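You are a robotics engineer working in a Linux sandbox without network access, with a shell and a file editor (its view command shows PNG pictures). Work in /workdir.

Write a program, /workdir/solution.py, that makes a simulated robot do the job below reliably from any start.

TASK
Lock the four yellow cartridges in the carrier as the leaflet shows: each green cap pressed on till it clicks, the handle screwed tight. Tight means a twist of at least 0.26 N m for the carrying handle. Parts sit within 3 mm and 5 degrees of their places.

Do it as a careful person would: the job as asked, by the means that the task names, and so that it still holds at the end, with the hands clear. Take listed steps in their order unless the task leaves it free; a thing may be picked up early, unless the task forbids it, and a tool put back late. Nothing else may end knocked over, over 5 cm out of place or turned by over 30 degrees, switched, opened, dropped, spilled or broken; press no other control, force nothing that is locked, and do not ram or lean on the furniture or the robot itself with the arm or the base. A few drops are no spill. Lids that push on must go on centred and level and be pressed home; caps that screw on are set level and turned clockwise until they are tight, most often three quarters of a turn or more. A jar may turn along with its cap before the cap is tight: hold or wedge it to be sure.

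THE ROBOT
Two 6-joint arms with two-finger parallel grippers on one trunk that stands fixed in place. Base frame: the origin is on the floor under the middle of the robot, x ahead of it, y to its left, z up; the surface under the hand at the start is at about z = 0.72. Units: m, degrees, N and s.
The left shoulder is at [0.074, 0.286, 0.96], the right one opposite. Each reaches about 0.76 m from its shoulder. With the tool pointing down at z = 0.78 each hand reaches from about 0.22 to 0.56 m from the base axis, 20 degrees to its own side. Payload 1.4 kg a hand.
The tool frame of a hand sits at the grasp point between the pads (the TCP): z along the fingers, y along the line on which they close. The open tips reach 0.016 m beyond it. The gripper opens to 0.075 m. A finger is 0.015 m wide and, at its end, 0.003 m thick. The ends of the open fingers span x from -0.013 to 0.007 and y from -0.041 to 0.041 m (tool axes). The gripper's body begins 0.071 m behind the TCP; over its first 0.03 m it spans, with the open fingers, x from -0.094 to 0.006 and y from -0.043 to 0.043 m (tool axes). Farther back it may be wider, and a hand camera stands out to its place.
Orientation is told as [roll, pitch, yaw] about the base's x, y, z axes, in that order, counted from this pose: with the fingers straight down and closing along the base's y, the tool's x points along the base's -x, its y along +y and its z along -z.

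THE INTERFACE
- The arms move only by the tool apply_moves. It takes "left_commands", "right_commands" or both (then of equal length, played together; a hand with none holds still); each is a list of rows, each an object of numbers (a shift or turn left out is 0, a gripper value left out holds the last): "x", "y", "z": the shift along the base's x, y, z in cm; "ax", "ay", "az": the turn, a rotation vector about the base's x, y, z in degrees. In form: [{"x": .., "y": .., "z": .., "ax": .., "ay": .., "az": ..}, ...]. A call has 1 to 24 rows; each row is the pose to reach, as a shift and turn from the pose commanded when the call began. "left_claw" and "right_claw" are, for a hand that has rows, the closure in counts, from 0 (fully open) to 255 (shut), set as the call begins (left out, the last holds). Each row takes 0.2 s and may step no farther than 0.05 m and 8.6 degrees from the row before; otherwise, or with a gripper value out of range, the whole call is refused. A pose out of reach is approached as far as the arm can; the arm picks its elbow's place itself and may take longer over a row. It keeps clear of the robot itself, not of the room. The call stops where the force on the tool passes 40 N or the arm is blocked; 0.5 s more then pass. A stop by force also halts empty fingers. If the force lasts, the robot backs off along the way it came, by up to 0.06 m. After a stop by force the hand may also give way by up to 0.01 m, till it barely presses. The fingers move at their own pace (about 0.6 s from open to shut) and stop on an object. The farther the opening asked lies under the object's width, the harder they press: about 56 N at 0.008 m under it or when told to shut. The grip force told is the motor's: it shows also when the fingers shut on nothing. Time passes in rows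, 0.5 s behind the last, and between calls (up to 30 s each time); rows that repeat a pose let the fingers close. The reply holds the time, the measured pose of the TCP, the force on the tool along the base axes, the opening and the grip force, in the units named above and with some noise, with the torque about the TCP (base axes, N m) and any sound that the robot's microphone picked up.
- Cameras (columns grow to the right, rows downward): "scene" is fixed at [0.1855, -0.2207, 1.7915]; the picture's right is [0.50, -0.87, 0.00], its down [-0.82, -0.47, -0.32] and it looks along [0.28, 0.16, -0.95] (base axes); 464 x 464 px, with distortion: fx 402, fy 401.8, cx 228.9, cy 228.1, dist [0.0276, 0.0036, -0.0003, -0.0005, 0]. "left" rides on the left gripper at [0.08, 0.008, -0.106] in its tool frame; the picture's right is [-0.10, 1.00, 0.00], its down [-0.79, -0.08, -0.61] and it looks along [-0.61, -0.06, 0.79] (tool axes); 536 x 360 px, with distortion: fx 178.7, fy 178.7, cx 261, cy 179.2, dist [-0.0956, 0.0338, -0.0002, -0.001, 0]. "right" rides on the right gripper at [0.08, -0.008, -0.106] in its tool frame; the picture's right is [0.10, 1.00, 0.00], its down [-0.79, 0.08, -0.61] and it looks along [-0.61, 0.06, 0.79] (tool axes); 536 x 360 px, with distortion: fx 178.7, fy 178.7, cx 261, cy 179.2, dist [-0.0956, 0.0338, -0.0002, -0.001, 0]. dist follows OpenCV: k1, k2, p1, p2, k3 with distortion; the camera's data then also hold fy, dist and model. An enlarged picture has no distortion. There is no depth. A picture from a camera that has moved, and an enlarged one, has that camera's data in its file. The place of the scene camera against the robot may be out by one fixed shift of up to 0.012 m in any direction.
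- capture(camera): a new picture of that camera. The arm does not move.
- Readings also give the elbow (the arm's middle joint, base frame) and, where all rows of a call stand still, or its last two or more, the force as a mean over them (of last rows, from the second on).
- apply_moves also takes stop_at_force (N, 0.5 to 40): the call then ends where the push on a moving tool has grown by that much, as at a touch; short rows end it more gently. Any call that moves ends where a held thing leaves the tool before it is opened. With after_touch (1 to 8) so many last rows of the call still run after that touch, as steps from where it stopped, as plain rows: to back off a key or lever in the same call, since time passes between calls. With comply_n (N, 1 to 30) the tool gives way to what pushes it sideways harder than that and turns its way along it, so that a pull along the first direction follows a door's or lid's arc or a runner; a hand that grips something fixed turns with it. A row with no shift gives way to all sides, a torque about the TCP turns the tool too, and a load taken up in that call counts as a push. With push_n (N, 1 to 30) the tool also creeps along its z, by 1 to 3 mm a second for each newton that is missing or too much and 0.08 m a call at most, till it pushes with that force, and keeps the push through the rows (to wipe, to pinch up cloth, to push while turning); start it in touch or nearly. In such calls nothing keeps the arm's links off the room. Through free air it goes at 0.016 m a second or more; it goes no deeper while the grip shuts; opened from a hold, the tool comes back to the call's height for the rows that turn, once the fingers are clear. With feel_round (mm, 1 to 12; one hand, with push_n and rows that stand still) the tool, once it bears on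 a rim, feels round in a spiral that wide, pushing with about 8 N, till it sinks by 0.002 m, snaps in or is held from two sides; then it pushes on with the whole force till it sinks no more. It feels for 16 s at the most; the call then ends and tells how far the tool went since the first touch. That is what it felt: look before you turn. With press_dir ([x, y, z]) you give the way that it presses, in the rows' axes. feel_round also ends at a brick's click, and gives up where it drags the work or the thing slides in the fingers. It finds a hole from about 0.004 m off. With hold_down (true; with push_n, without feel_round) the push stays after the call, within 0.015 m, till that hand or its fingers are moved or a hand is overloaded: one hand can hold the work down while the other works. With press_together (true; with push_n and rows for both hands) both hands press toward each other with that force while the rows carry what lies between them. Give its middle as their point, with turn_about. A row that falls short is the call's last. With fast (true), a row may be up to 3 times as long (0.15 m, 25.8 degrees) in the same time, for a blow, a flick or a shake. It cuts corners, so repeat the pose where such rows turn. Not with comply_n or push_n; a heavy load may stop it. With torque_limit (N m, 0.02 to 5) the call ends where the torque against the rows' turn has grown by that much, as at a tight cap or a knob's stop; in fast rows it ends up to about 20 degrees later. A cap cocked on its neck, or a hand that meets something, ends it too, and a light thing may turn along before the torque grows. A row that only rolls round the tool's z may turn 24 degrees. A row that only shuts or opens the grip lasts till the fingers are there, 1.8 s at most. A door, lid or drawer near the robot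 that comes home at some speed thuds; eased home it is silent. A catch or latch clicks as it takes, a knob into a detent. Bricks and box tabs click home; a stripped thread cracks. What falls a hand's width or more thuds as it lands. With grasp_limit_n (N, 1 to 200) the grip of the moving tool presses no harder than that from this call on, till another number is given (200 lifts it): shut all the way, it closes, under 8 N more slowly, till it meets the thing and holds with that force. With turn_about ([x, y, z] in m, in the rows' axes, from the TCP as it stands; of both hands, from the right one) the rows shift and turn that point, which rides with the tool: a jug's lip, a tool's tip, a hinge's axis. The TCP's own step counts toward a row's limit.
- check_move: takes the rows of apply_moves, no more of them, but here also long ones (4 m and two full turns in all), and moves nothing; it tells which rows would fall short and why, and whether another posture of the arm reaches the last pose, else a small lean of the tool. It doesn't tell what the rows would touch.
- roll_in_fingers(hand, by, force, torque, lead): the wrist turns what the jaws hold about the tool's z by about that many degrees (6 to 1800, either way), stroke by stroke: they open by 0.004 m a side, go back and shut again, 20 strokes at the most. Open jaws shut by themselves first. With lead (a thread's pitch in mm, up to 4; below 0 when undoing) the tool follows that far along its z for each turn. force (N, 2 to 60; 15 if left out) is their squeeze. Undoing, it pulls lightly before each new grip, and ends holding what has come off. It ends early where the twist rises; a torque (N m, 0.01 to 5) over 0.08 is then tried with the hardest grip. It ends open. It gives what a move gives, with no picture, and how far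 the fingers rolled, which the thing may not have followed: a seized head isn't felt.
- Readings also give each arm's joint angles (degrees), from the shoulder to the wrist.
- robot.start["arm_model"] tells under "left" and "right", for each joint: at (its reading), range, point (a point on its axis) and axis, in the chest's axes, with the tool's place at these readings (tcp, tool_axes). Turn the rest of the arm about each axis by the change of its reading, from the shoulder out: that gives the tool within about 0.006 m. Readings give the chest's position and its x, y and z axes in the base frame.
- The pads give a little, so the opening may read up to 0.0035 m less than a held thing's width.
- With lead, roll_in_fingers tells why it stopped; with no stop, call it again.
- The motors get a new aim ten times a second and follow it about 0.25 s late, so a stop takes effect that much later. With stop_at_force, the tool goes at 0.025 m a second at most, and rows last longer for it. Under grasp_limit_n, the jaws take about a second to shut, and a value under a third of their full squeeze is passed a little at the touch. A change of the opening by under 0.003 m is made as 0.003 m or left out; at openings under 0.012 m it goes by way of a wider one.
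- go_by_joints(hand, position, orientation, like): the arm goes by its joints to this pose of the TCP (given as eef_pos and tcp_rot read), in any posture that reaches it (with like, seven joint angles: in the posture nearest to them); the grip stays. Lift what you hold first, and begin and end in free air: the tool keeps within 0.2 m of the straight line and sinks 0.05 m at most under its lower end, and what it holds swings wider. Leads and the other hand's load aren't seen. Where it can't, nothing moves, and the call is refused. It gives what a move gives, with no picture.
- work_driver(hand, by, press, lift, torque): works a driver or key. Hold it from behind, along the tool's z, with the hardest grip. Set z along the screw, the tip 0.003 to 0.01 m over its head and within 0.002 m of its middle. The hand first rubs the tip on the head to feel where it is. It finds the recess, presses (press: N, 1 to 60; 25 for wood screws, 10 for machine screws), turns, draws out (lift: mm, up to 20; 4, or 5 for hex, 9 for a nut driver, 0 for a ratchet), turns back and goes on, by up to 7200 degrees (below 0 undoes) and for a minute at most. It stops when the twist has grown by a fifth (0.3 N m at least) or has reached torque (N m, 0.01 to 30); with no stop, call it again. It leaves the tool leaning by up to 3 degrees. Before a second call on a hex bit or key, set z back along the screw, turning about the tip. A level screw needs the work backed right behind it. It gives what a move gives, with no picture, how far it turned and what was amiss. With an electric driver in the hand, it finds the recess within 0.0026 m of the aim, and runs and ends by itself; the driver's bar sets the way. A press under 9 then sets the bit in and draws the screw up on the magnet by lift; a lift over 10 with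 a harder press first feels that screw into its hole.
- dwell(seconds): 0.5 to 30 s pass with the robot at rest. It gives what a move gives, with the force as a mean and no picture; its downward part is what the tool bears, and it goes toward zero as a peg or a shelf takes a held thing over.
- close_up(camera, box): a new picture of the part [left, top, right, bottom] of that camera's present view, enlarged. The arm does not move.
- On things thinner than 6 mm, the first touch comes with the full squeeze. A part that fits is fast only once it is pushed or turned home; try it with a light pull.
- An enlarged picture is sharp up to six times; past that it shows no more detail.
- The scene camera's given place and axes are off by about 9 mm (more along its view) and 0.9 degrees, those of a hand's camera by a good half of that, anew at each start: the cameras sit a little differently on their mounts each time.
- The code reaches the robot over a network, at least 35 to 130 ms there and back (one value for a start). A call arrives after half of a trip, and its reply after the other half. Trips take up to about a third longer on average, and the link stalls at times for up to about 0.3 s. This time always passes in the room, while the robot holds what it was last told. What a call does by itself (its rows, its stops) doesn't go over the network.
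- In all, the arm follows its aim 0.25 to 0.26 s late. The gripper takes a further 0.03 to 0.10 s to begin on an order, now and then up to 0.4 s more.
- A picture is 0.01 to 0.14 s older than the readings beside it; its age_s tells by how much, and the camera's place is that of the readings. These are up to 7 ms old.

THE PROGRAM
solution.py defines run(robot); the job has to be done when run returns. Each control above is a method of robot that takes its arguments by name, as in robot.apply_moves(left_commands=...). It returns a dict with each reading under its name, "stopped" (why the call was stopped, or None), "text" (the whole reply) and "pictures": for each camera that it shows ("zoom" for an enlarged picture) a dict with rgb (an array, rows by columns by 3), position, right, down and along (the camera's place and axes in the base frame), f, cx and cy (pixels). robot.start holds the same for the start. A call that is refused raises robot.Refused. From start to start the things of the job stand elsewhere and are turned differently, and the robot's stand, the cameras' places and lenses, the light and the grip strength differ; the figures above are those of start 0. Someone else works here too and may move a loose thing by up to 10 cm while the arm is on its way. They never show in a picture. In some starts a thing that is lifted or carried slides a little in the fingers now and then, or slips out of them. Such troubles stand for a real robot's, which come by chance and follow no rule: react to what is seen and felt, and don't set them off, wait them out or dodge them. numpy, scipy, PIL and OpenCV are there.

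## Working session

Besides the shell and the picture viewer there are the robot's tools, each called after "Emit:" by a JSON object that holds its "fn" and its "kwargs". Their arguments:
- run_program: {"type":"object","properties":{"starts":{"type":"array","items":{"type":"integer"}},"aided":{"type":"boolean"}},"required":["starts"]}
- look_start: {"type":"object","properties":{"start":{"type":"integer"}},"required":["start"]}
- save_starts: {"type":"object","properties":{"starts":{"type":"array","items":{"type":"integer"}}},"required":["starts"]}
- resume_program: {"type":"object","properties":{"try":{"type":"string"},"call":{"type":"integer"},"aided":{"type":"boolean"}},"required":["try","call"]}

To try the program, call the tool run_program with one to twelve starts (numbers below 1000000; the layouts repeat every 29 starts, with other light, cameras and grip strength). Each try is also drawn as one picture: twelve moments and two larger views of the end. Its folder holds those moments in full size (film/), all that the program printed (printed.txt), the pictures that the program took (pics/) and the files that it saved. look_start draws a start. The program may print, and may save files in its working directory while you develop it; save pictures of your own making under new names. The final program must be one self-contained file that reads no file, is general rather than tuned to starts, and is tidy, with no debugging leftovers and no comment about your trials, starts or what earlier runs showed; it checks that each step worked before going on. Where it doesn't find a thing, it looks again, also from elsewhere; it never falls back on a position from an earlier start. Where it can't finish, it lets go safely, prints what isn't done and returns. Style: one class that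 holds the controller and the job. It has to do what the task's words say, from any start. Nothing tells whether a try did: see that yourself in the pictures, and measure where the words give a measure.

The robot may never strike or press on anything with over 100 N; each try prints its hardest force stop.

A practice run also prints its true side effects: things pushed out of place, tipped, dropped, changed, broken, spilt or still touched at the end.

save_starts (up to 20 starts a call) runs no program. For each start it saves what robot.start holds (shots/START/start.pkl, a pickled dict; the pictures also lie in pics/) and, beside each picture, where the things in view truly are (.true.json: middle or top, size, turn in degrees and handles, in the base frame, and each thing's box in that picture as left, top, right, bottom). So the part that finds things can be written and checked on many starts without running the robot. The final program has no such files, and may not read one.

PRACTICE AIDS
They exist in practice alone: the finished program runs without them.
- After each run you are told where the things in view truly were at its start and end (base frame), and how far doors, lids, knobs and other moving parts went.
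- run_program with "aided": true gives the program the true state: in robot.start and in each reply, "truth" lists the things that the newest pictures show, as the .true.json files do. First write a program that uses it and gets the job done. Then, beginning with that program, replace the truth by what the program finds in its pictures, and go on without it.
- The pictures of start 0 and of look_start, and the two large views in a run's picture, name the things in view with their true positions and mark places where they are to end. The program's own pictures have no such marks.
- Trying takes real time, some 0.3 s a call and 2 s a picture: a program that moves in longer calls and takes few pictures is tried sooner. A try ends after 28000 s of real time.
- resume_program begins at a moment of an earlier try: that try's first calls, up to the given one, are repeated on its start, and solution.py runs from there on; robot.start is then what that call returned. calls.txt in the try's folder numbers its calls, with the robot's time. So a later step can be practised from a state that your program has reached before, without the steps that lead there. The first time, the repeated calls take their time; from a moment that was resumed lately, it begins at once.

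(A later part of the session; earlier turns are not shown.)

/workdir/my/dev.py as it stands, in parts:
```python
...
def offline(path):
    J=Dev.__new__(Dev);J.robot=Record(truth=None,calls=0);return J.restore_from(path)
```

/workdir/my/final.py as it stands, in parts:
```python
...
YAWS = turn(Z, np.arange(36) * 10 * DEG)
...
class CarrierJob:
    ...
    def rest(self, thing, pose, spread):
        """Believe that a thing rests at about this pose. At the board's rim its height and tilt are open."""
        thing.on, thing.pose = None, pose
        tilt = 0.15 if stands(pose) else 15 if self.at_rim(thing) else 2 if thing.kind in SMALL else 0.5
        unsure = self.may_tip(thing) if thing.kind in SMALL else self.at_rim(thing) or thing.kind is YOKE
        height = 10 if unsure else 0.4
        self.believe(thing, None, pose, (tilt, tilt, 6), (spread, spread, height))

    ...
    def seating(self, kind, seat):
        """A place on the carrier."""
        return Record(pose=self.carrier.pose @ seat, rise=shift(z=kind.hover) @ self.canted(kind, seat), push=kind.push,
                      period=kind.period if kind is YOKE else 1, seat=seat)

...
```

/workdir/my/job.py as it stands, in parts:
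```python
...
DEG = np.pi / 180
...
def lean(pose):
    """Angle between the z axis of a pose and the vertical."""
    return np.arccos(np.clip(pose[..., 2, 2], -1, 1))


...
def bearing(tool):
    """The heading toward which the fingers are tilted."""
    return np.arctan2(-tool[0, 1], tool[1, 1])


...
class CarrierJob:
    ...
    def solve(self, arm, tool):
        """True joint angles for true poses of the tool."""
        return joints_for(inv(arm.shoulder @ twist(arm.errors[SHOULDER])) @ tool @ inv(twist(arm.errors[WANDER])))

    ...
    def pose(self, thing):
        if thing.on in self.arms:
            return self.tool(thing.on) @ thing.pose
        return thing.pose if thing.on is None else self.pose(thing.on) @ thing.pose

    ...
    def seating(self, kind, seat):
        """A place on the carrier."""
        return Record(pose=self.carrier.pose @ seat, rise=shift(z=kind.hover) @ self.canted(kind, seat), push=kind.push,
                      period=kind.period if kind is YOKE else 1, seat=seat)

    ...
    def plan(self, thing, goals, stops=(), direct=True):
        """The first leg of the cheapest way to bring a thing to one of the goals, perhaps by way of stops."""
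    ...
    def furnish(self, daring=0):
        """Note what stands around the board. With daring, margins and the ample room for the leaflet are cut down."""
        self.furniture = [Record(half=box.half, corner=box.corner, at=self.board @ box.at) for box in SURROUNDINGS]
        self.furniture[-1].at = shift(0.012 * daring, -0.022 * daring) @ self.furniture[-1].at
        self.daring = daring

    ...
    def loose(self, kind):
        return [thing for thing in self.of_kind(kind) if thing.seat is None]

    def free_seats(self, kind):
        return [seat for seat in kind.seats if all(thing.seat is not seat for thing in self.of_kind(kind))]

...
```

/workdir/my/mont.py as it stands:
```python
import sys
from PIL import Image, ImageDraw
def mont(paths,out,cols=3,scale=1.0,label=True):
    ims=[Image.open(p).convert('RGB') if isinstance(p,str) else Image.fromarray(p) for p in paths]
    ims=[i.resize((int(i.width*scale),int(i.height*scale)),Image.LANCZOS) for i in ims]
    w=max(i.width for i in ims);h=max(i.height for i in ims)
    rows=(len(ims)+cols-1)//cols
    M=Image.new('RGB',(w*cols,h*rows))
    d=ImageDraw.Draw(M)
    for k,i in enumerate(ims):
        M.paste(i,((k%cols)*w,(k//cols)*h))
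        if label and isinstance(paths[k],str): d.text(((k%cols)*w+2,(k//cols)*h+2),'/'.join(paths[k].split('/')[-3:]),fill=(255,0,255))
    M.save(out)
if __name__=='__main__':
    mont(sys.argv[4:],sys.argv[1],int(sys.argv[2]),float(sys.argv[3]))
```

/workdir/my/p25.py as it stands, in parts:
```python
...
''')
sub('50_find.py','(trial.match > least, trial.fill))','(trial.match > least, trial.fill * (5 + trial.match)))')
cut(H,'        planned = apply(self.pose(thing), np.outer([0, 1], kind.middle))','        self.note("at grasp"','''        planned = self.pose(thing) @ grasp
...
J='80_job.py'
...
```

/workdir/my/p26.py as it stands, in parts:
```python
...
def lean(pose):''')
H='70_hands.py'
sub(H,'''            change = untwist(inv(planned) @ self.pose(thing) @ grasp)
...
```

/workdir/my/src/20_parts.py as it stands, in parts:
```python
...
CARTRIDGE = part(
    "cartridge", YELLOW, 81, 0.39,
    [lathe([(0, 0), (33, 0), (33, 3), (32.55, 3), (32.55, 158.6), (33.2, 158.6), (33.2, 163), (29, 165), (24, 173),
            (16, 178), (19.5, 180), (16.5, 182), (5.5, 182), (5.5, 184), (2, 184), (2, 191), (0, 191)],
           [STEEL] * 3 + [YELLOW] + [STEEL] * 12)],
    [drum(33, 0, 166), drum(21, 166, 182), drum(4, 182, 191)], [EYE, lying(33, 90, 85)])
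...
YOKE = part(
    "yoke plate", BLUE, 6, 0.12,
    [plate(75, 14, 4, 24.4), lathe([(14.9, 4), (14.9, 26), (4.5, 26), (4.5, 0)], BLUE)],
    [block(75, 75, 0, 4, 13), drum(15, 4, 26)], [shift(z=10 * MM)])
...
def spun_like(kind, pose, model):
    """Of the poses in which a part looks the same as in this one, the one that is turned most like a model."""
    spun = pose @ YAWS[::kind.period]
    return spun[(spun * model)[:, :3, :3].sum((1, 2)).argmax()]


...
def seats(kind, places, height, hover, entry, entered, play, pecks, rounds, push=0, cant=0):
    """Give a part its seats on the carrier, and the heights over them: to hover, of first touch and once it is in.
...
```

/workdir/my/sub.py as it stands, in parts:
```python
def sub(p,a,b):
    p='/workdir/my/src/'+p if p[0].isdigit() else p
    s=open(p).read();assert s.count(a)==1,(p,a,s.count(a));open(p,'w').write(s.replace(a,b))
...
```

View /workdir/my/a.png

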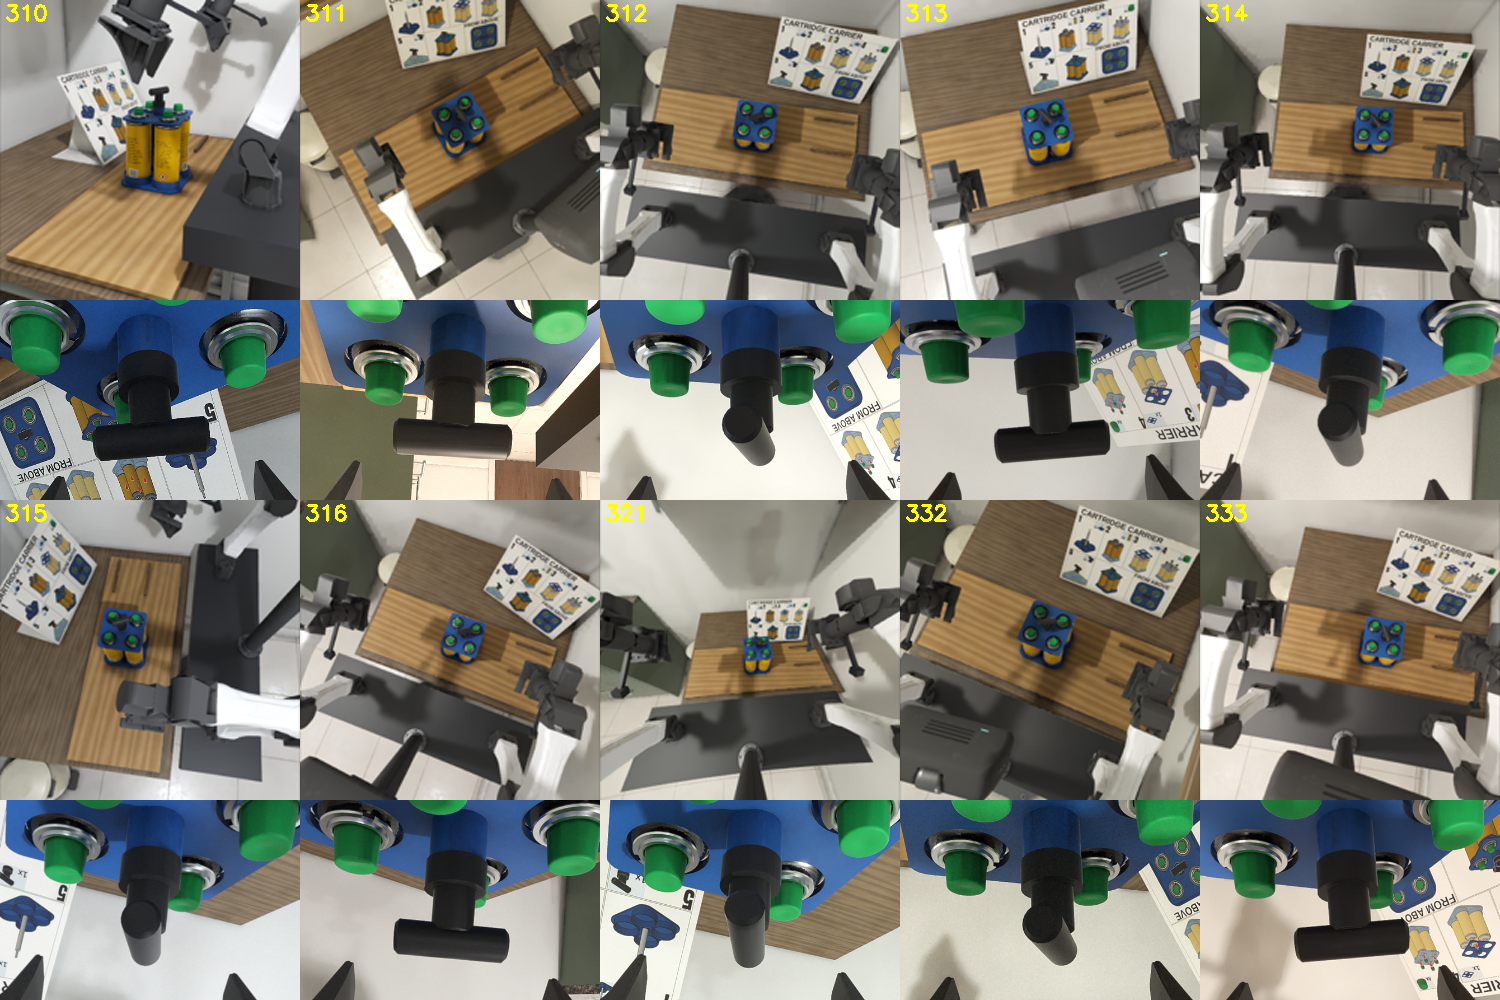

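Emit:
{"fn": "run_program", "kwargs": {"starts": [317,318,319,320,322,323,324,325,326,327]}}

```text
start 317: the program ran to its end; ended at 950 s after 685 calls; force stops 0; side effects: none; picture: runs/052_start317/film.png
truly, at the start (base frame, m): yellow gas cartridge middle [0.485, 0.094, 0.83], turned -35.0 degrees; yellow gas cartridge middle [0.497, 0.283, 0.83], turned 84.0 degrees; yellow gas cartridge middle [0.267, 0.081, 0.83], turned -142.0 degrees; yellow gas cartridge middle [0.29, 0.211, 0.83], turned -105.0 degrees; yoke plate middle [0.435, -0.415, 0.76], turned -90.0 degrees; carrying handle middle [0.5, -0.274, 0.748], turned 88.0 degrees; green stem cap middle [0.289, -0.178, 0.744], turned 117.0 degrees; green stem cap middle [0.332, -0.233, 0.744], turned -58.0 degrees; green stem cap middle [0.407, -0.223, 0.744], turned 47.0 degrees; green stem cap middle [0.23, -0.237, 0.744], turned 71.0 degrees; carrier base middle [0.405, -0.08, 0.843], turned -90.0 degrees; cartridge board middle [0.385, -0.08, 0.733], turned -90.0 degrees
truly, at the end (base frame, m): yellow gas cartridge middle [0.365, -0.12, 0.838], turned -10.0 degrees; yellow gas cartridge middle [0.365, -0.04, 0.838], turned 61.0 degrees; yellow gas cartridge middle [0.445, -0.04, 0.838], turned -156.0 degrees; yellow gas cartridge middle [0.444, -0.12, 0.838], turned -81.0 degrees; yoke plate middle [0.404, -0.08, 0.928], turned -90.0 degrees; carrying handle middle [0.405, -0.08, 0.965], turned 25.0 degrees; green stem cap middle [0.445, -0.04, 0.933], turned 145.0 degrees; green stem cap middle [0.365, -0.04, 0.933], turned -26.0 degrees; green stem cap middle [0.365, -0.12, 0.933], turned 79.0 degrees; green stem cap middle [0.444, -0.12, 0.933],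 turned 5.0 degrees; carrier base middle [0.405, -0.08, 0.843], turned -90.0 degrees; cartridge board middle [0.385, -0.08, 0.733], turned -90.0 degrees
Setback: the cartridge doesn't go into its seat
Done: all parts fitted, handle tight.

start 318: the program ran to its end; ended at 797 s after 596 calls; force stops 0; side effects: none; picture: runs/052_start318/film.png
truly, at the start (base frame, m): yellow gas cartridge middle [0.557, 0.219, 0.83], turned 0.0 degrees; yellow gas cartridge middle [0.647, 0.172, 0.83], turned 179.0 degrees; yellow gas cartridge middle [0.39, 0.217, 0.83], turned -114.0 degrees; yellow gas cartridge middle [0.513, 0.373, 0.83], turned 47.0 degrees; yoke plate middle [0.535, -0.315, 0.76], turned -90.0 degrees; carrying handle middle [0.375, 0.119, 0.748], turned -172.0 degrees; green stem cap middle [0.325, -0.197, 0.744], turned -101.0 degrees; green stem cap middle [0.538, -0.156, 0.744], turned -104.0 degrees; green stem cap middle [0.33, -0.092, 0.744], turned 145.0 degrees; green stem cap middle [0.622, 0.061, 0.744], turned -9.0 degrees; carrier base middle [0.505, 0.02, 0.843], turned -90.0 degrees; cartridge board middle [0.485, 0.02, 0.733], turned -90.0 degrees
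truly, at the end (base frame, m): yellow gas cartridge middle [0.546, 0.06, 0.838], turned -48.0 degrees; yellow gas cartridge middle [0.467, -0.022, 0.838], turned -165.0 degrees; yellow gas cartridge middle [0.546, -0.021, 0.838], turned -123.0 degrees; yellow gas cartridge middle [0.466, 0.059, 0.838], turned 12.0 degrees; yoke plate middle [0.506, 0.019, 0.928], turned -89.0 degrees; carrying handle middle [0.506, 0.019, 0.965], turned 104.0 degrees; green stem cap middle [0.546, 0.06, 0.933], turned -44.0 degrees; green stem cap middle [0.546, -0.021, 0.933], turned -92.0 degrees; green stem cap middle [0.467, -0.022, 0.933], turned 142.0 degrees; green stem cap middle [0.466, 0.059, 0.933], turned -7.0 degrees
Setback: the cartridge slipped out of the fingers
Done: all parts fitted, handle tight.

start 319: the program ran to its end; ended at 814 s after 570 calls; force stops 0; side effects: none; picture: runs/052_start319/film.png
truly, at the start (base frame, m): yellow gas cartridge middle [0.726, 0.217, 0.754], turned 90.0 degrees; yellow gas cartridge middle [0.54, 0.343, 0.83], turned -17.0 degrees; yellow gas cartridge middle [0.323, 0.152, 0.83], turned 93.0 degrees; yellow gas cartridge middle [0.392, 0.368, 0.83], turned -105.0 degrees; yoke plate middle [0.485, -0.365, 0.76], turned -90.0 degrees; carrying handle middle [0.538, -0.238, 0.748], turned -92.0 degrees; green stem cap middle [0.468, -0.229, 0.744], turned 24.0 degrees; green stem cap middle [0.593, -0.318, 0.744], turned -9.0 degrees; green stem cap middle [0.441, -0.147, 0.744], turned 76.0 degrees; green stem cap middle [0.332, -0.22, 0.744], turned -143.0 degrees; carrier base middle [0.455, -0.03, 0.843], turned -90.0 degrees; cartridge board middle [0.435, -0.03, 0.733], turned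 -90.0 degrees
truly, at the end (base frame, m): yellow gas cartridge middle [0.415, -0.071, 0.838], turned 48.0 degrees; yellow gas cartridge middle [0.415, 0.01, 0.838], turned -52.0 degrees; yellow gas cartridge middle [0.496, -0.071, 0.838], turned 124.0 degrees; yellow gas cartridge middle [0.495, 0.01, 0.838], turned 139.0 degrees; yoke plate middle [0.455, -0.03, 0.928], turned -90.0 degrees; carrying handle middle [0.455, -0.031, 0.965], turned 168.0 degrees; green stem cap middle [0.496, -0.071, 0.933], turned 64.0 degrees; green stem cap middle [0.415, 0.01, 0.933], turned 20.0 degrees; green stem cap middle [0.495, 0.01, 0.933], turned 2.0 degrees; green stem cap middle [0.415, -0.071, 0.933], turned -120.0 degrees
Done: all parts fitted, handle tight.

start 320: the program ran to its end; ended at 833 s after 598 calls; force stops 0; side effects: none; picture: runs/052_start320/film.png
truly, at the start (base frame, m): yellow gas cartridge middle [0.68, 0.094, 0.753], turned 90.0 degrees; yellow gas cartridge middle [0.501, 0.267, 0.83], turned 170.0 degrees; yellow gas cartridge middle [0.31, 0.242, 0.83], turned 38.0 degrees; yellow gas cartridge middle [0.363, 0.381, 0.83], turned 31.0 degrees; yoke plate middle [0.435, -0.365, 0.76], turned -90.0 degrees; carrying handle middle [0.287, -0.256, 0.748], turned 90.0 degrees; green stem cap middle [0.432, -0.253, 0.744], turned 86.0 degrees; green stem cap middle [0.261, -0.126, 0.744], turned 140.0 degrees; green stem cap middle [0.373, 0.091, 0.744], turned -106.0 degrees; green stem cap middle [0.226, -0.277, 0.744], turned 87.0 degrees; carrier base middle [0.405, -0.03, 0.843], turned -90.0 degrees; cartridge board middle [0.385, -0.03, 0.733], turned -90.0 degrees; carrier leaflet middle [0.754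, -0.244, 0.853], turned -78.0 degrees
truly, at the end (base frame, m): yellow gas cartridge middle [0.366, -0.07, 0.838], turned 156.0 degrees; yellow gas cartridge middle [0.365, 0.01, 0.838], turned 140.0 degrees; yellow gas cartridge middle [0.445, -0.07, 0.838], turned 75.0 degrees; yellow gas cartridge middle [0.446, 0.01, 0.838], turned -87.0 degrees; yoke plate middle [0.406, -0.03, 0.928], turned -90.0 degrees; carrying handle middle [0.405, -0.03, 0.965], turned 125.0 degrees; green stem cap middle [0.366, -0.07, 0.933], turned 109.0 degrees; green stem cap middle [0.365, 0.01, 0.933], turned 161.0 degrees; green stem cap middle [0.446, 0.01, 0.933], turned -48.0 degrees; green stem cap middle [0.445, -0.07, 0.933], turned 27.0 degrees; carrier base middle [0.405, -0.03, 0.843], turned -90.0 degrees
Done: all parts fitted, handle tight.

start 322: the program ran to its end; ended at 819 s after 582 calls; force stops 0; side effects: none; picture: runs/052_start322/film.png
truly, at the start (base frame, m): yellow gas cartridge middle [0.481, 0.422, 0.83], turned -8.0 degrees; yellow gas cartridge middle [0.468, 0.114, 0.768], turned 74.0 degrees; yellow gas cartridge middle [0.225, 0.193, 0.83], turned 166.0 degrees; yellow gas cartridge middle [0.326, 0.439, 0.83], turned -110.0 degrees; yoke plate middle [0.385, -0.315, 0.76], turned -90.0 degrees; carrying handle middle [0.226, -0.124, 0.748], turned -31.0 degrees; green stem cap middle [0.408, -0.101, 0.744], turned 99.0 degrees; green stem cap middle [0.482, -0.193, 0.744], turned -154.0 degrees; green stem cap middle [0.469, -0.032, 0.744], turned -167.0 degrees; green stem cap middle [0.221, -0.008, 0.744], turned 3.0 degrees; carrier base middle [0.355, 0.02, 0.843], turned -90.0 degrees; cartridge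 board middle [0.335, 0.02, 0.733], turned -90.0 degrees; carrier leaflet middle [0.66, -0.196, 0.853], turned -87.0 degrees
truly, at the end (base frame, m): yellow gas cartridge middle [0.396, 0.06, 0.838], turned -132.0 degrees; yellow gas cartridge middle [0.316, 0.06, 0.838], turned 73.0 degrees; yellow gas cartridge middle [0.315, -0.02, 0.838], turned 127.0 degrees; yellow gas cartridge middle [0.395, -0.02, 0.838], turned 174.0 degrees; yoke plate middle [0.355, 0.02, 0.928], turned 0.0 degrees; carrying handle middle [0.355, 0.02, 0.965], turned 61.0 degrees; green stem cap middle [0.316, 0.06, 0.933], turned -1.0 degrees; green stem cap middle [0.315, -0.02, 0.933], turned -175.0 degrees; green stem cap middle [0.396, 0.06, 0.933], turned -167.0 degrees; green stem cap middle [0.395, -0.02, 0.933], turned -46.0 degrees; carrier base middle [0.355, 0.02, 0.843], turned -90.0 degrees; cartridge board middle [0.335, 0.02, 0.733], turned -90.0 degrees
Done: all parts fitted, handle tight.

start 323: the program ran to its end; ended at 857 s after 624 calls; force stops 0; side effects: none; picture: runs/052_start323/film.png
truly, at the start (base frame, m): yellow gas cartridge middle [0.739, 0.259, 0.753], turned 93.0 degrees; yellow gas cartridge middle [0.734, 0.135, 0.753], turned 92.0 degrees; yellow gas cartridge middle [0.436, 0.161, 0.83], turned 179.0 degrees; yellow gas cartridge middle [0.306, 0.188, 0.83], turned -156.0 degrees; yoke plate middle [0.485, -0.315, 0.76], turned -90.0 degrees; carrying handle middle [0.298, -0.168, 0.748], turned 161.0 degrees; green stem cap middle [0.593, -0.25, 0.744], turned 30.0 degrees; green stem cap middle [0.278, -0.113, 0.744], turned 177.0 degrees; green stem cap middle [0.362, -0.115, 0.744], turned 39.0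 degrees; green stem cap middle [0.507, -0.193, 0.744], turned 179.0 degrees; carrier base middle [0.455, 0.02, 0.843], turned -90.0 degrees; cartridge board middle [0.435, 0.02, 0.733], turned -90.0 degrees; carrier leaflet middle [0.76, -0.183, 0.853], turned -84.0 degrees
truly, at the end (base frame, m): yellow gas cartridge middle [0.415, -0.021, 0.838], turned 143.0 degrees; yellow gas cartridge middle [0.415, 0.06, 0.838], turned 99.0 degrees; yellow gas cartridge middle [0.494, -0.021, 0.838], turned -137.0 degrees; yellow gas cartridge middle [0.496, 0.059, 0.838], turned 175.0 degrees; yoke plate middle [0.456, 0.019, 0.928], turned -90.0 degrees; carrying handle middle [0.455, 0.02, 0.965], turned 120.0 degrees; green stem cap middle [0.496, 0.059, 0.933], turned 51.0 degrees; green stem cap middle [0.415, 0.06, 0.933], turned -160.0 degrees; green stem cap middle [0.415, -0.021, 0.933], turned 23.0 degrees; green stem cap middle [0.494, -0.021, 0.933], turned -162.0 degrees
Done: all parts fitted, handle tight.

start 324: the program ran to its end; ended at 793 s after 563 calls; force stops 0; side effects: none; picture: runs/052_start324/film.png
truly, at the start (base frame, m): yellow gas cartridge middle [0.555, 0.307, 0.83], turned -131.0 degrees; yellow gas cartridge middle [0.606, 0.417, 0.83], turned -50.0 degrees; yellow gas cartridge middle [0.351, 0.203, 0.83], turned -4.0 degrees; yellow gas cartridge middle [0.468, 0.186, 0.83], turned -60.0 degrees; yoke plate middle [0.535, -0.315, 0.76], turned -90.0 degrees; carrying handle middle [0.375, -0.207, 0.748], turned 58.0 degrees; green stem cap middle [0.35, 0.0, 0.744], turned 56.0 degrees; green stem cap middle [0.635, -0.103, 0.744], turned 106.0 degrees; green stem cap middle [0.516, -0.168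, 0.744], turned -164.0 degrees; green stem cap middle [0.628, 0.035, 0.744], turned 154.0 degrees; carrier base middle [0.505, 0.02, 0.843], turned -90.0 degrees; cartridge board middle [0.485, 0.02, 0.733], turned -90.0 degrees
truly, at the end (base frame, m): yellow gas cartridge middle [0.544, 0.058, 0.838], turned 148.0 degrees; yellow gas cartridge middle [0.463, 0.059, 0.838], turned -90.0 degrees; yellow gas cartridge middle [0.542, -0.022, 0.838], turned 25.0 degrees; yellow gas cartridge middle [0.461, -0.021, 0.838], turned -57.0 degrees; yoke plate middle [0.503, 0.018, 0.928], turned -92.0 degrees; carrying handle middle [0.503, 0.019, 0.965], turned 108.0 degrees; green stem cap middle [0.461, -0.021, 0.933], turned 41.0 degrees; green stem cap middle [0.542, -0.022, 0.933], turned 113.0 degrees; green stem cap middle [0.544, 0.058, 0.933], turned -163.0 degrees; green stem cap middle [0.463, 0.059, 0.933], turned 174.0 degrees
Done: all parts fitted, handle tight.

start 325: the program ran to its end; ended at 810 s after 595 calls; force stops 0; side effects: none; picture: runs/052_start325/film.png
truly, at the start (base frame, m): yellow gas cartridge middle [0.523, 0.207, 0.83], turned 46.0 degrees; yellow gas cartridge middle [0.686, 0.34, 0.753], turned -93.0 degrees; yellow gas cartridge middle [0.315, 0.14, 0.83], turned -12.0 degrees; yellow gas cartridge middle [0.433, 0.376, 0.83], turned 125.0 degrees; yoke plate middle [0.435, -0.365, 0.76], turned -90.0 degrees; carrying handle middle [0.43, 0.104, 0.748], turned -139.0 degrees; green stem cap middle [0.527, -0.03, 0.744], turned 179.0 degrees; green stem cap middle [0.524, -0.144, 0.744], turned 129.0 degrees; green stem cap middle [0.266, 0.007, 0.744], turned -11.0 degrees; green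 stem cap middle [0.322, -0.143, 0.744], turned -174.0 degrees; carrier base middle [0.405, -0.03, 0.843], turned -90.0 degrees; cartridge board middle [0.385, -0.03, 0.733], turned -90.0 degrees
truly, at the end (base frame, m): yellow gas cartridge middle [0.445, 0.01, 0.838], turned -44.0 degrees; yellow gas cartridge middle [0.365, -0.07, 0.838], turned 79.0 degrees; yellow gas cartridge middle [0.445, -0.071, 0.838], turned 17.0 degrees; yellow gas cartridge middle [0.366, 0.01, 0.838], turned 84.0 degrees; yoke plate middle [0.405, -0.03, 0.928], turned -90.0 degrees; carrying handle middle [0.405, -0.03, 0.965], turned -29.0 degrees; green stem cap middle [0.445, -0.071, 0.933], turned 164.0 degrees; green stem cap middle [0.366, 0.01, 0.933], turned 113.0 degrees; green stem cap middle [0.365, -0.07, 0.933], turned -51.0 degrees; green stem cap middle [0.445, 0.01, 0.933], turned 154.0 degrees; carrier base middle [0.405, -0.03, 0.843], turned -90.0 degrees; cartridge board middle [0.385, -0.03, 0.733], turned -90.0 degrees
Setback: the cap isn't where it was
Done: all parts fitted, handle tight.

start 326: the program ran to its end; ended at 751 s after 531 calls; force stops 0; side effects: none; picture: runs/052_start326/film.png
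truly, at the start (base frame, m): yellow gas cartridge middle [0.514, 0.243, 0.83], turned 177.0 degrees; yellow gas cartridge middle [0.341, 0.273, 0.83], turned 8.0 degrees; yellow gas cartridge middle [0.469, 0.35, 0.83], turned -122.0 degrees; yellow gas cartridge middle [0.313, 0.054, 0.83], turned -16.0 degrees; yoke plate middle [0.485, -0.365, 0.76], turned -90.0 degrees; carrying handle middle [0.322, -0.185, 0.748], turned 170.0 degrees; green stem cap middle [0.309, -0.104, 0.744], turned 107.0 degrees; green stem cap middle [0.289, -0.25, 0.744], turned -54.0 degrees; green stem cap middle [0.509, -0.228, 0.744], turned 155.0 degrees; green stem cap middle [0.568, -0.182, 0.744], turned 51.0 degrees; carrier base middle [0.455, -0.03, 0.843], turned -90.0 degrees; cartridge board middle [0.435, -0.03, 0.733], turned -90.0 degrees
truly, at the end (base frame, m): yellow gas cartridge middle [0.495, 0.009, 0.838], turned 64.0 degrees; yellow gas cartridge middle [0.415, -0.071, 0.838], turned -38.0 degrees; yellow gas cartridge middle [0.415, 0.01, 0.838], turned -157.0 degrees; yellow gas cartridge middle [0.494, -0.071, 0.838], turned -100.0 degrees; yoke plate middle [0.454, -0.03, 0.928], turned -91.0 degrees; carrying handle middle [0.454, -0.031, 0.965], turned 28.0 degrees; green stem cap middle [0.415, 0.01, 0.933], turned 132.0 degrees; green stem cap middle [0.415, -0.071, 0.933], turned -80.0 degrees; green stem cap middle [0.494, -0.071, 0.933], turned 177.0 degrees; green stem cap middle [0.495, 0.009, 0.933], turned 90.0 degrees; carrier base middle [0.454, -0.031, 0.843], turned -90.0 degrees
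Done: all parts fitted, handle tight.

start 327: the program ran to its end; ended at 728 s after 510 calls; force stops 0; side effects: none; picture: runs/052_start327/film.png
truly, at the start (base frame, m): yellow gas cartridge middle [0.39, 0.202, 0.83], turned 152.0 degrees; yellow gas cartridge middle [0.467, 0.336, 0.83], turned 179.0 degrees; yellow gas cartridge middle [0.207, 0.139, 0.83], turned 110.0 degrees; yellow gas cartridge middle [0.287, 0.362, 0.83], turned 123.0 degrees; yoke plate middle [0.385, -0.315, 0.76], turned -90.0 degrees; carrying handle middle [0.476, -0.166, 0.748], turned 178.0 degrees; green stem cap middle [0.27, -0.16, 0.744], turned 38.0 degrees; green stem cap middle [0.355, -0.205, 0.744], turned 145.0 degrees; green stem cap middle [0.396, -0.094, 0.744], turned -126.0 degrees; green stem cap middle [0.179, -0.263, 0.744], turned -92.0 degrees; carrier base middle [0.355, 0.02, 0.843], turned -90.0 degrees; cartridge board middle [0.335, 0.02, 0.733], turned -90.0 degrees; carrier leaflet middle [0.68, -0.171, 0.853], turned -81.0 degrees
truly, at the end (base frame, m): yellow gas cartridge middle [0.395, -0.02, 0.838], turned 127.0 degrees; yellow gas cartridge middle [0.396, 0.06, 0.838], turned 61.0 degrees; yellow gas cartridge middle [0.316, 0.061, 0.838], turned 105.0 degrees; yellow gas cartridge middle [0.315, -0.019, 0.838], turned -32.0 degrees; yoke plate middle [0.355, 0.021, 0.928], turned 0.0 degrees; carrying handle middle [0.355, 0.02, 0.965], turned 166.0 degrees; green stem cap middle [0.316, 0.061, 0.933], turned 76.0 degrees; green stem cap middle [0.315, -0.019, 0.933], turned 172.0 degrees; green stem cap middle [0.396, 0.06, 0.933], turned -171.0 degrees; green stem cap middle [0.395, -0.02, 0.933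], turned -167.0 degrees; carrier base middle [0.355, 0.02, 0.843], turned -90.0 degrees
Done: all parts fitted, handle tight.
```

```bash
cd /workdir/my; export OMP_NUM_THREADS=1; cat > t_yoke.py <<'E'
from dev import *
import glob
seen={}
for d in sorted(glob.glob('../runs/0[45]*_start*'),reverse=True):
    n=int(d.split('start')[1])
    if n%29 in seen: continue
    for f in sorted(glob.glob(d+'/at*.pkl')):
        try: J=offline(f)
        except Exception as e: break
        if J.free_seats(CARTRIDGE) or not J.loose(YOKE): continue
        y,=J.loose(YOKE);J.furnish();y.pose=spun_like(YOKE,y.pose,J.board)
        g=J.seating(YOKE,YOKE.seats[0]);a=J.plan(y,[g]);g.period=36;b=J.plan(y,[g])
        t=J.pose(y)@b.grasp;s=g.pose@b.grasp
        seen[n%29]=f"{n%29:2d} carrier{J.carrier.pose[:2,3]*1000} free {a.cost:.2f} {a.arm.name} unturned {b.cost:.2f} {b.arm.name} tilt {180-lean(t)/DEG:.0f} heading {bearing(t)/DEG:.0f} take{J.solve(b.arm,t)/DEG} put{J.solve(b.arm,s)/DEG}"
        break
for k in sorted(seen): print(seen[k])
E
python3 t_yoke.py
```

```text
 0 carrier[459.6 -37.1] free 0.93 right unturned 0.93 right tilt 30 heading 0 take[-8.7 36.6 21.5  2.9  4.5 -8. ] put[ 37.5  34.2 -17.7  49.2 -17.   33.2]
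 1 carrier[407.6 -38.8] free 0.94 right unturned 0.94 right tilt 25 heading -0 take[-11.2  30.   30.6   5.5   4.3 -10.3] put[ 39.7  27.2  -8.9  52.6 -15.4  37. ]
 2 carrier[398.4 -90.2] free 0.86 right unturned 0.86 right tilt 20 heading 0 take[-17.5  31.9  25.   14.9   5.8 -16.9] put[ 35.   21.8  -2.4  54.6 -10.6  33.1]
 3 carrier[351.7  14.9] free 0.97 right unturned 1.01 right tilt 30 heading -0 take[-2.8 19.2 50.8 -9.2  1.3 -2.3] put[ 51.4  25.9  -6.5  51.5 -22.3  47.7]
 4 carrier[455.4   7.7] free 0.97 right unturned 0.97 right tilt 30 heading -0 take[-2.9 31.4 30.1 -1.   1.4 -2.5] put[ 43.5  37.2 -23.3  53.7 -19.9  39.3]
 5 carrier[499.3  13.5] free 1.13 right unturned 1.13 right tilt 40 heading -0 take[ -2.8  37.7  25.1 -12.2   1.3  -2.1] put[ 40.9  41.2 -25.8  43.1 -24.9  34. ]
 6 carrier[405.1 -40.6] free 0.84 right unturned 0.84 right tilt 25 heading -0 take[-11.5  28.8  32.5   4.8   4.4 -10.5] put[ 40.2  26.   -7.2  52.4 -15.4  37.7]
 7 carrier[448.2 -36.7] free 0.84 right unturned 0.84 right tilt 25 heading -0 take[-10.5  35.9  20.9   9.6   4.2  -9.5] put[ 36.5  33.5 -17.9  54.5 -13.7  33.6]
 8 carrier[351.6  14.5] free 0.85 right unturned 0.92 right tilt 25 heading -0 take[-4.3 18.9 50.6 -3.7  1.5 -3.7] put[ 51.6  25.2  -5.2  54.5 -19.   49.2]
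 9 carrier[403.2  13.1] free 0.94 right unturned 0.94 right tilt 25 heading -1 take[-2.5 25.2 38.3  2.3  0.8 -2.1] put[ 47.1  33.  -18.3  58.2 -17.7  44.6]
10 carrier[391.6 -81. ] free 0.77 right unturned 0.77 right tilt 20 heading -0 take[-18.   34.   22.7  15.3   5.5 -17.1] put[ 33.6  23.2  -3.4  54.4 -10.4  32.3]
11 carrier[454.9 -23.6] free 0.86 right unturned 0.86 right tilt 25 heading 0 take[-9.4 34.7 22.3  9.2  4.2 -9.1] put[ 38.1  33.  -17.8  54.9 -14.5  35.1]
12 carrier[403.9 -43.9] free 0.86 right unturned 0.86 right tilt 25 heading -0 take[-12.   29.6  32.1   5.1   4.5 -10.7] put[ 39.7  26.3  -6.8  52.  -15.   37.6]
13 carrier[416.4  20.4] free 1.03 right unturned 1.03 right tilt 35 heading -0 take[ -2.2  28.2  39.5 -11.9   1.3  -1.6] put[ 46.4  32.2 -14.1  46.4 -24.   41. ]
14 carrier[356.3 -87.8] free 0.83 right unturned 0.83 right tilt 20 heading -0 take[-20.2  28.8  32.6  10.7   6.4 -19. ] put[ 36.8  16.3   6.6  51.6 -11.4  35.4]
15 carrier[488.5  16.1] free 1.13 right unturned 1.13 right tilt 40 heading -0 take[ -2.4  35.3  29.7 -14.    1.7  -1.7] put[ 42.4  37.9 -21.   42.  -24.8  35.4]
16 carrier[452.1   5.1] free 1.05 right unturned 1.05 right tilt 35 heading 0 take[-1.7 34.4 28.8 -7.2  1.  -1.7] put[ 43.2  39.1 -24.1  48.3 -22.3  37.5]
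17 carrier[407.1 -41.9] free 0.86 right unturned 0.86 right tilt 25 heading -1 take[-11.3  32.2  29.    5.5   4.3  -9.9] put[ 38.8  28.9  -9.7  52.  -14.8  36.8]
18 carrier[446.9 -40.6] free 0.87 right unturned 0.87 right tilt 25 heading -0 take[-9.3 37.3 20.   9.5  3.6 -8.5] put[ 37.1  35.7 -20.1  55.  -13.9  34.5]
19 carrier[446.5 -31.5] free 0.93 right unturned 0.93 right tilt 25 heading 0 take[-8.5 38.3 18.3  9.8  3.6 -8.3] put[ 37.1  37.3 -22.5  55.5 -13.8  33.9]
20 carrier[352.4  13.1] free 0.96 right unturned 0.96 right tilt 25 heading 0 take[-2.8 20.5 47.1 -1.6  1.2 -2.8] put[ 50.7  27.5  -9.5  56.  -18.3  47.8]
25 carrier[402.7  14.4] free 0.93 right unturned 0.93 right tilt 25 heading -0 take[-2.6 27.7 35.8  2.8  0.9 -2.2] put[ 45.9  34.8 -20.   58.1 -16.9  43.6]
```

```bash
cd /workdir/my; export OMP_NUM_THREADS=1; cp final.py final_052.py; cp -r src src_v14; python3 - <<'E'
from sub import *
sub('50_find.py','''        thing.on, thing.pose = None, pose
        tilt =''','''        if thing.kind is YOKE:  # so that it goes on with the least turn
            pose = spun_like(YOKE, pose, self.board)
        thing.on, thing.pose = None, pose
        tilt =''')
sub('70_hands.py','period=kind.period if kind is YOKE else 1','period=len(YAWS) if kind is YOKE else 1')
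E
python3 build.py final; python3 lint.py; diff final_052.py ../solution.py; python3 -c "print([(n,n%29) for n in range(340,369)])"
```

```text
2136 lines; 2113 final
unused fn run
unread attrs []
triple blank []
no doc ['__init__']
959a960,961
>         if thing.kind is YOKE:  # so that it goes on with the least turn
>             pose = spun_like(YOKE, pose, self.board)
1459c1461
<                       period=kind.period if kind is YOKE else 1, seat=seat)
---
>                       period=len(YAWS) if kind is YOKE else 1, seat=seat)
[(340, 21), (341, 22), (342, 23), (343, 24), (344, 25), (345, 26), (346, 27), (347, 28), (348, 0), (349, 1), (350, 2), (351, 3), (352, 4), (353, 5), (354, 6), (355, 7), (356, 8), (357, 9), (358, 10), (359, 11), (360, 12), (361, 13), (362, 14), (363, 15), (364, 16), (365, 17), (366, 18), (367, 19), (368, 20)]
```

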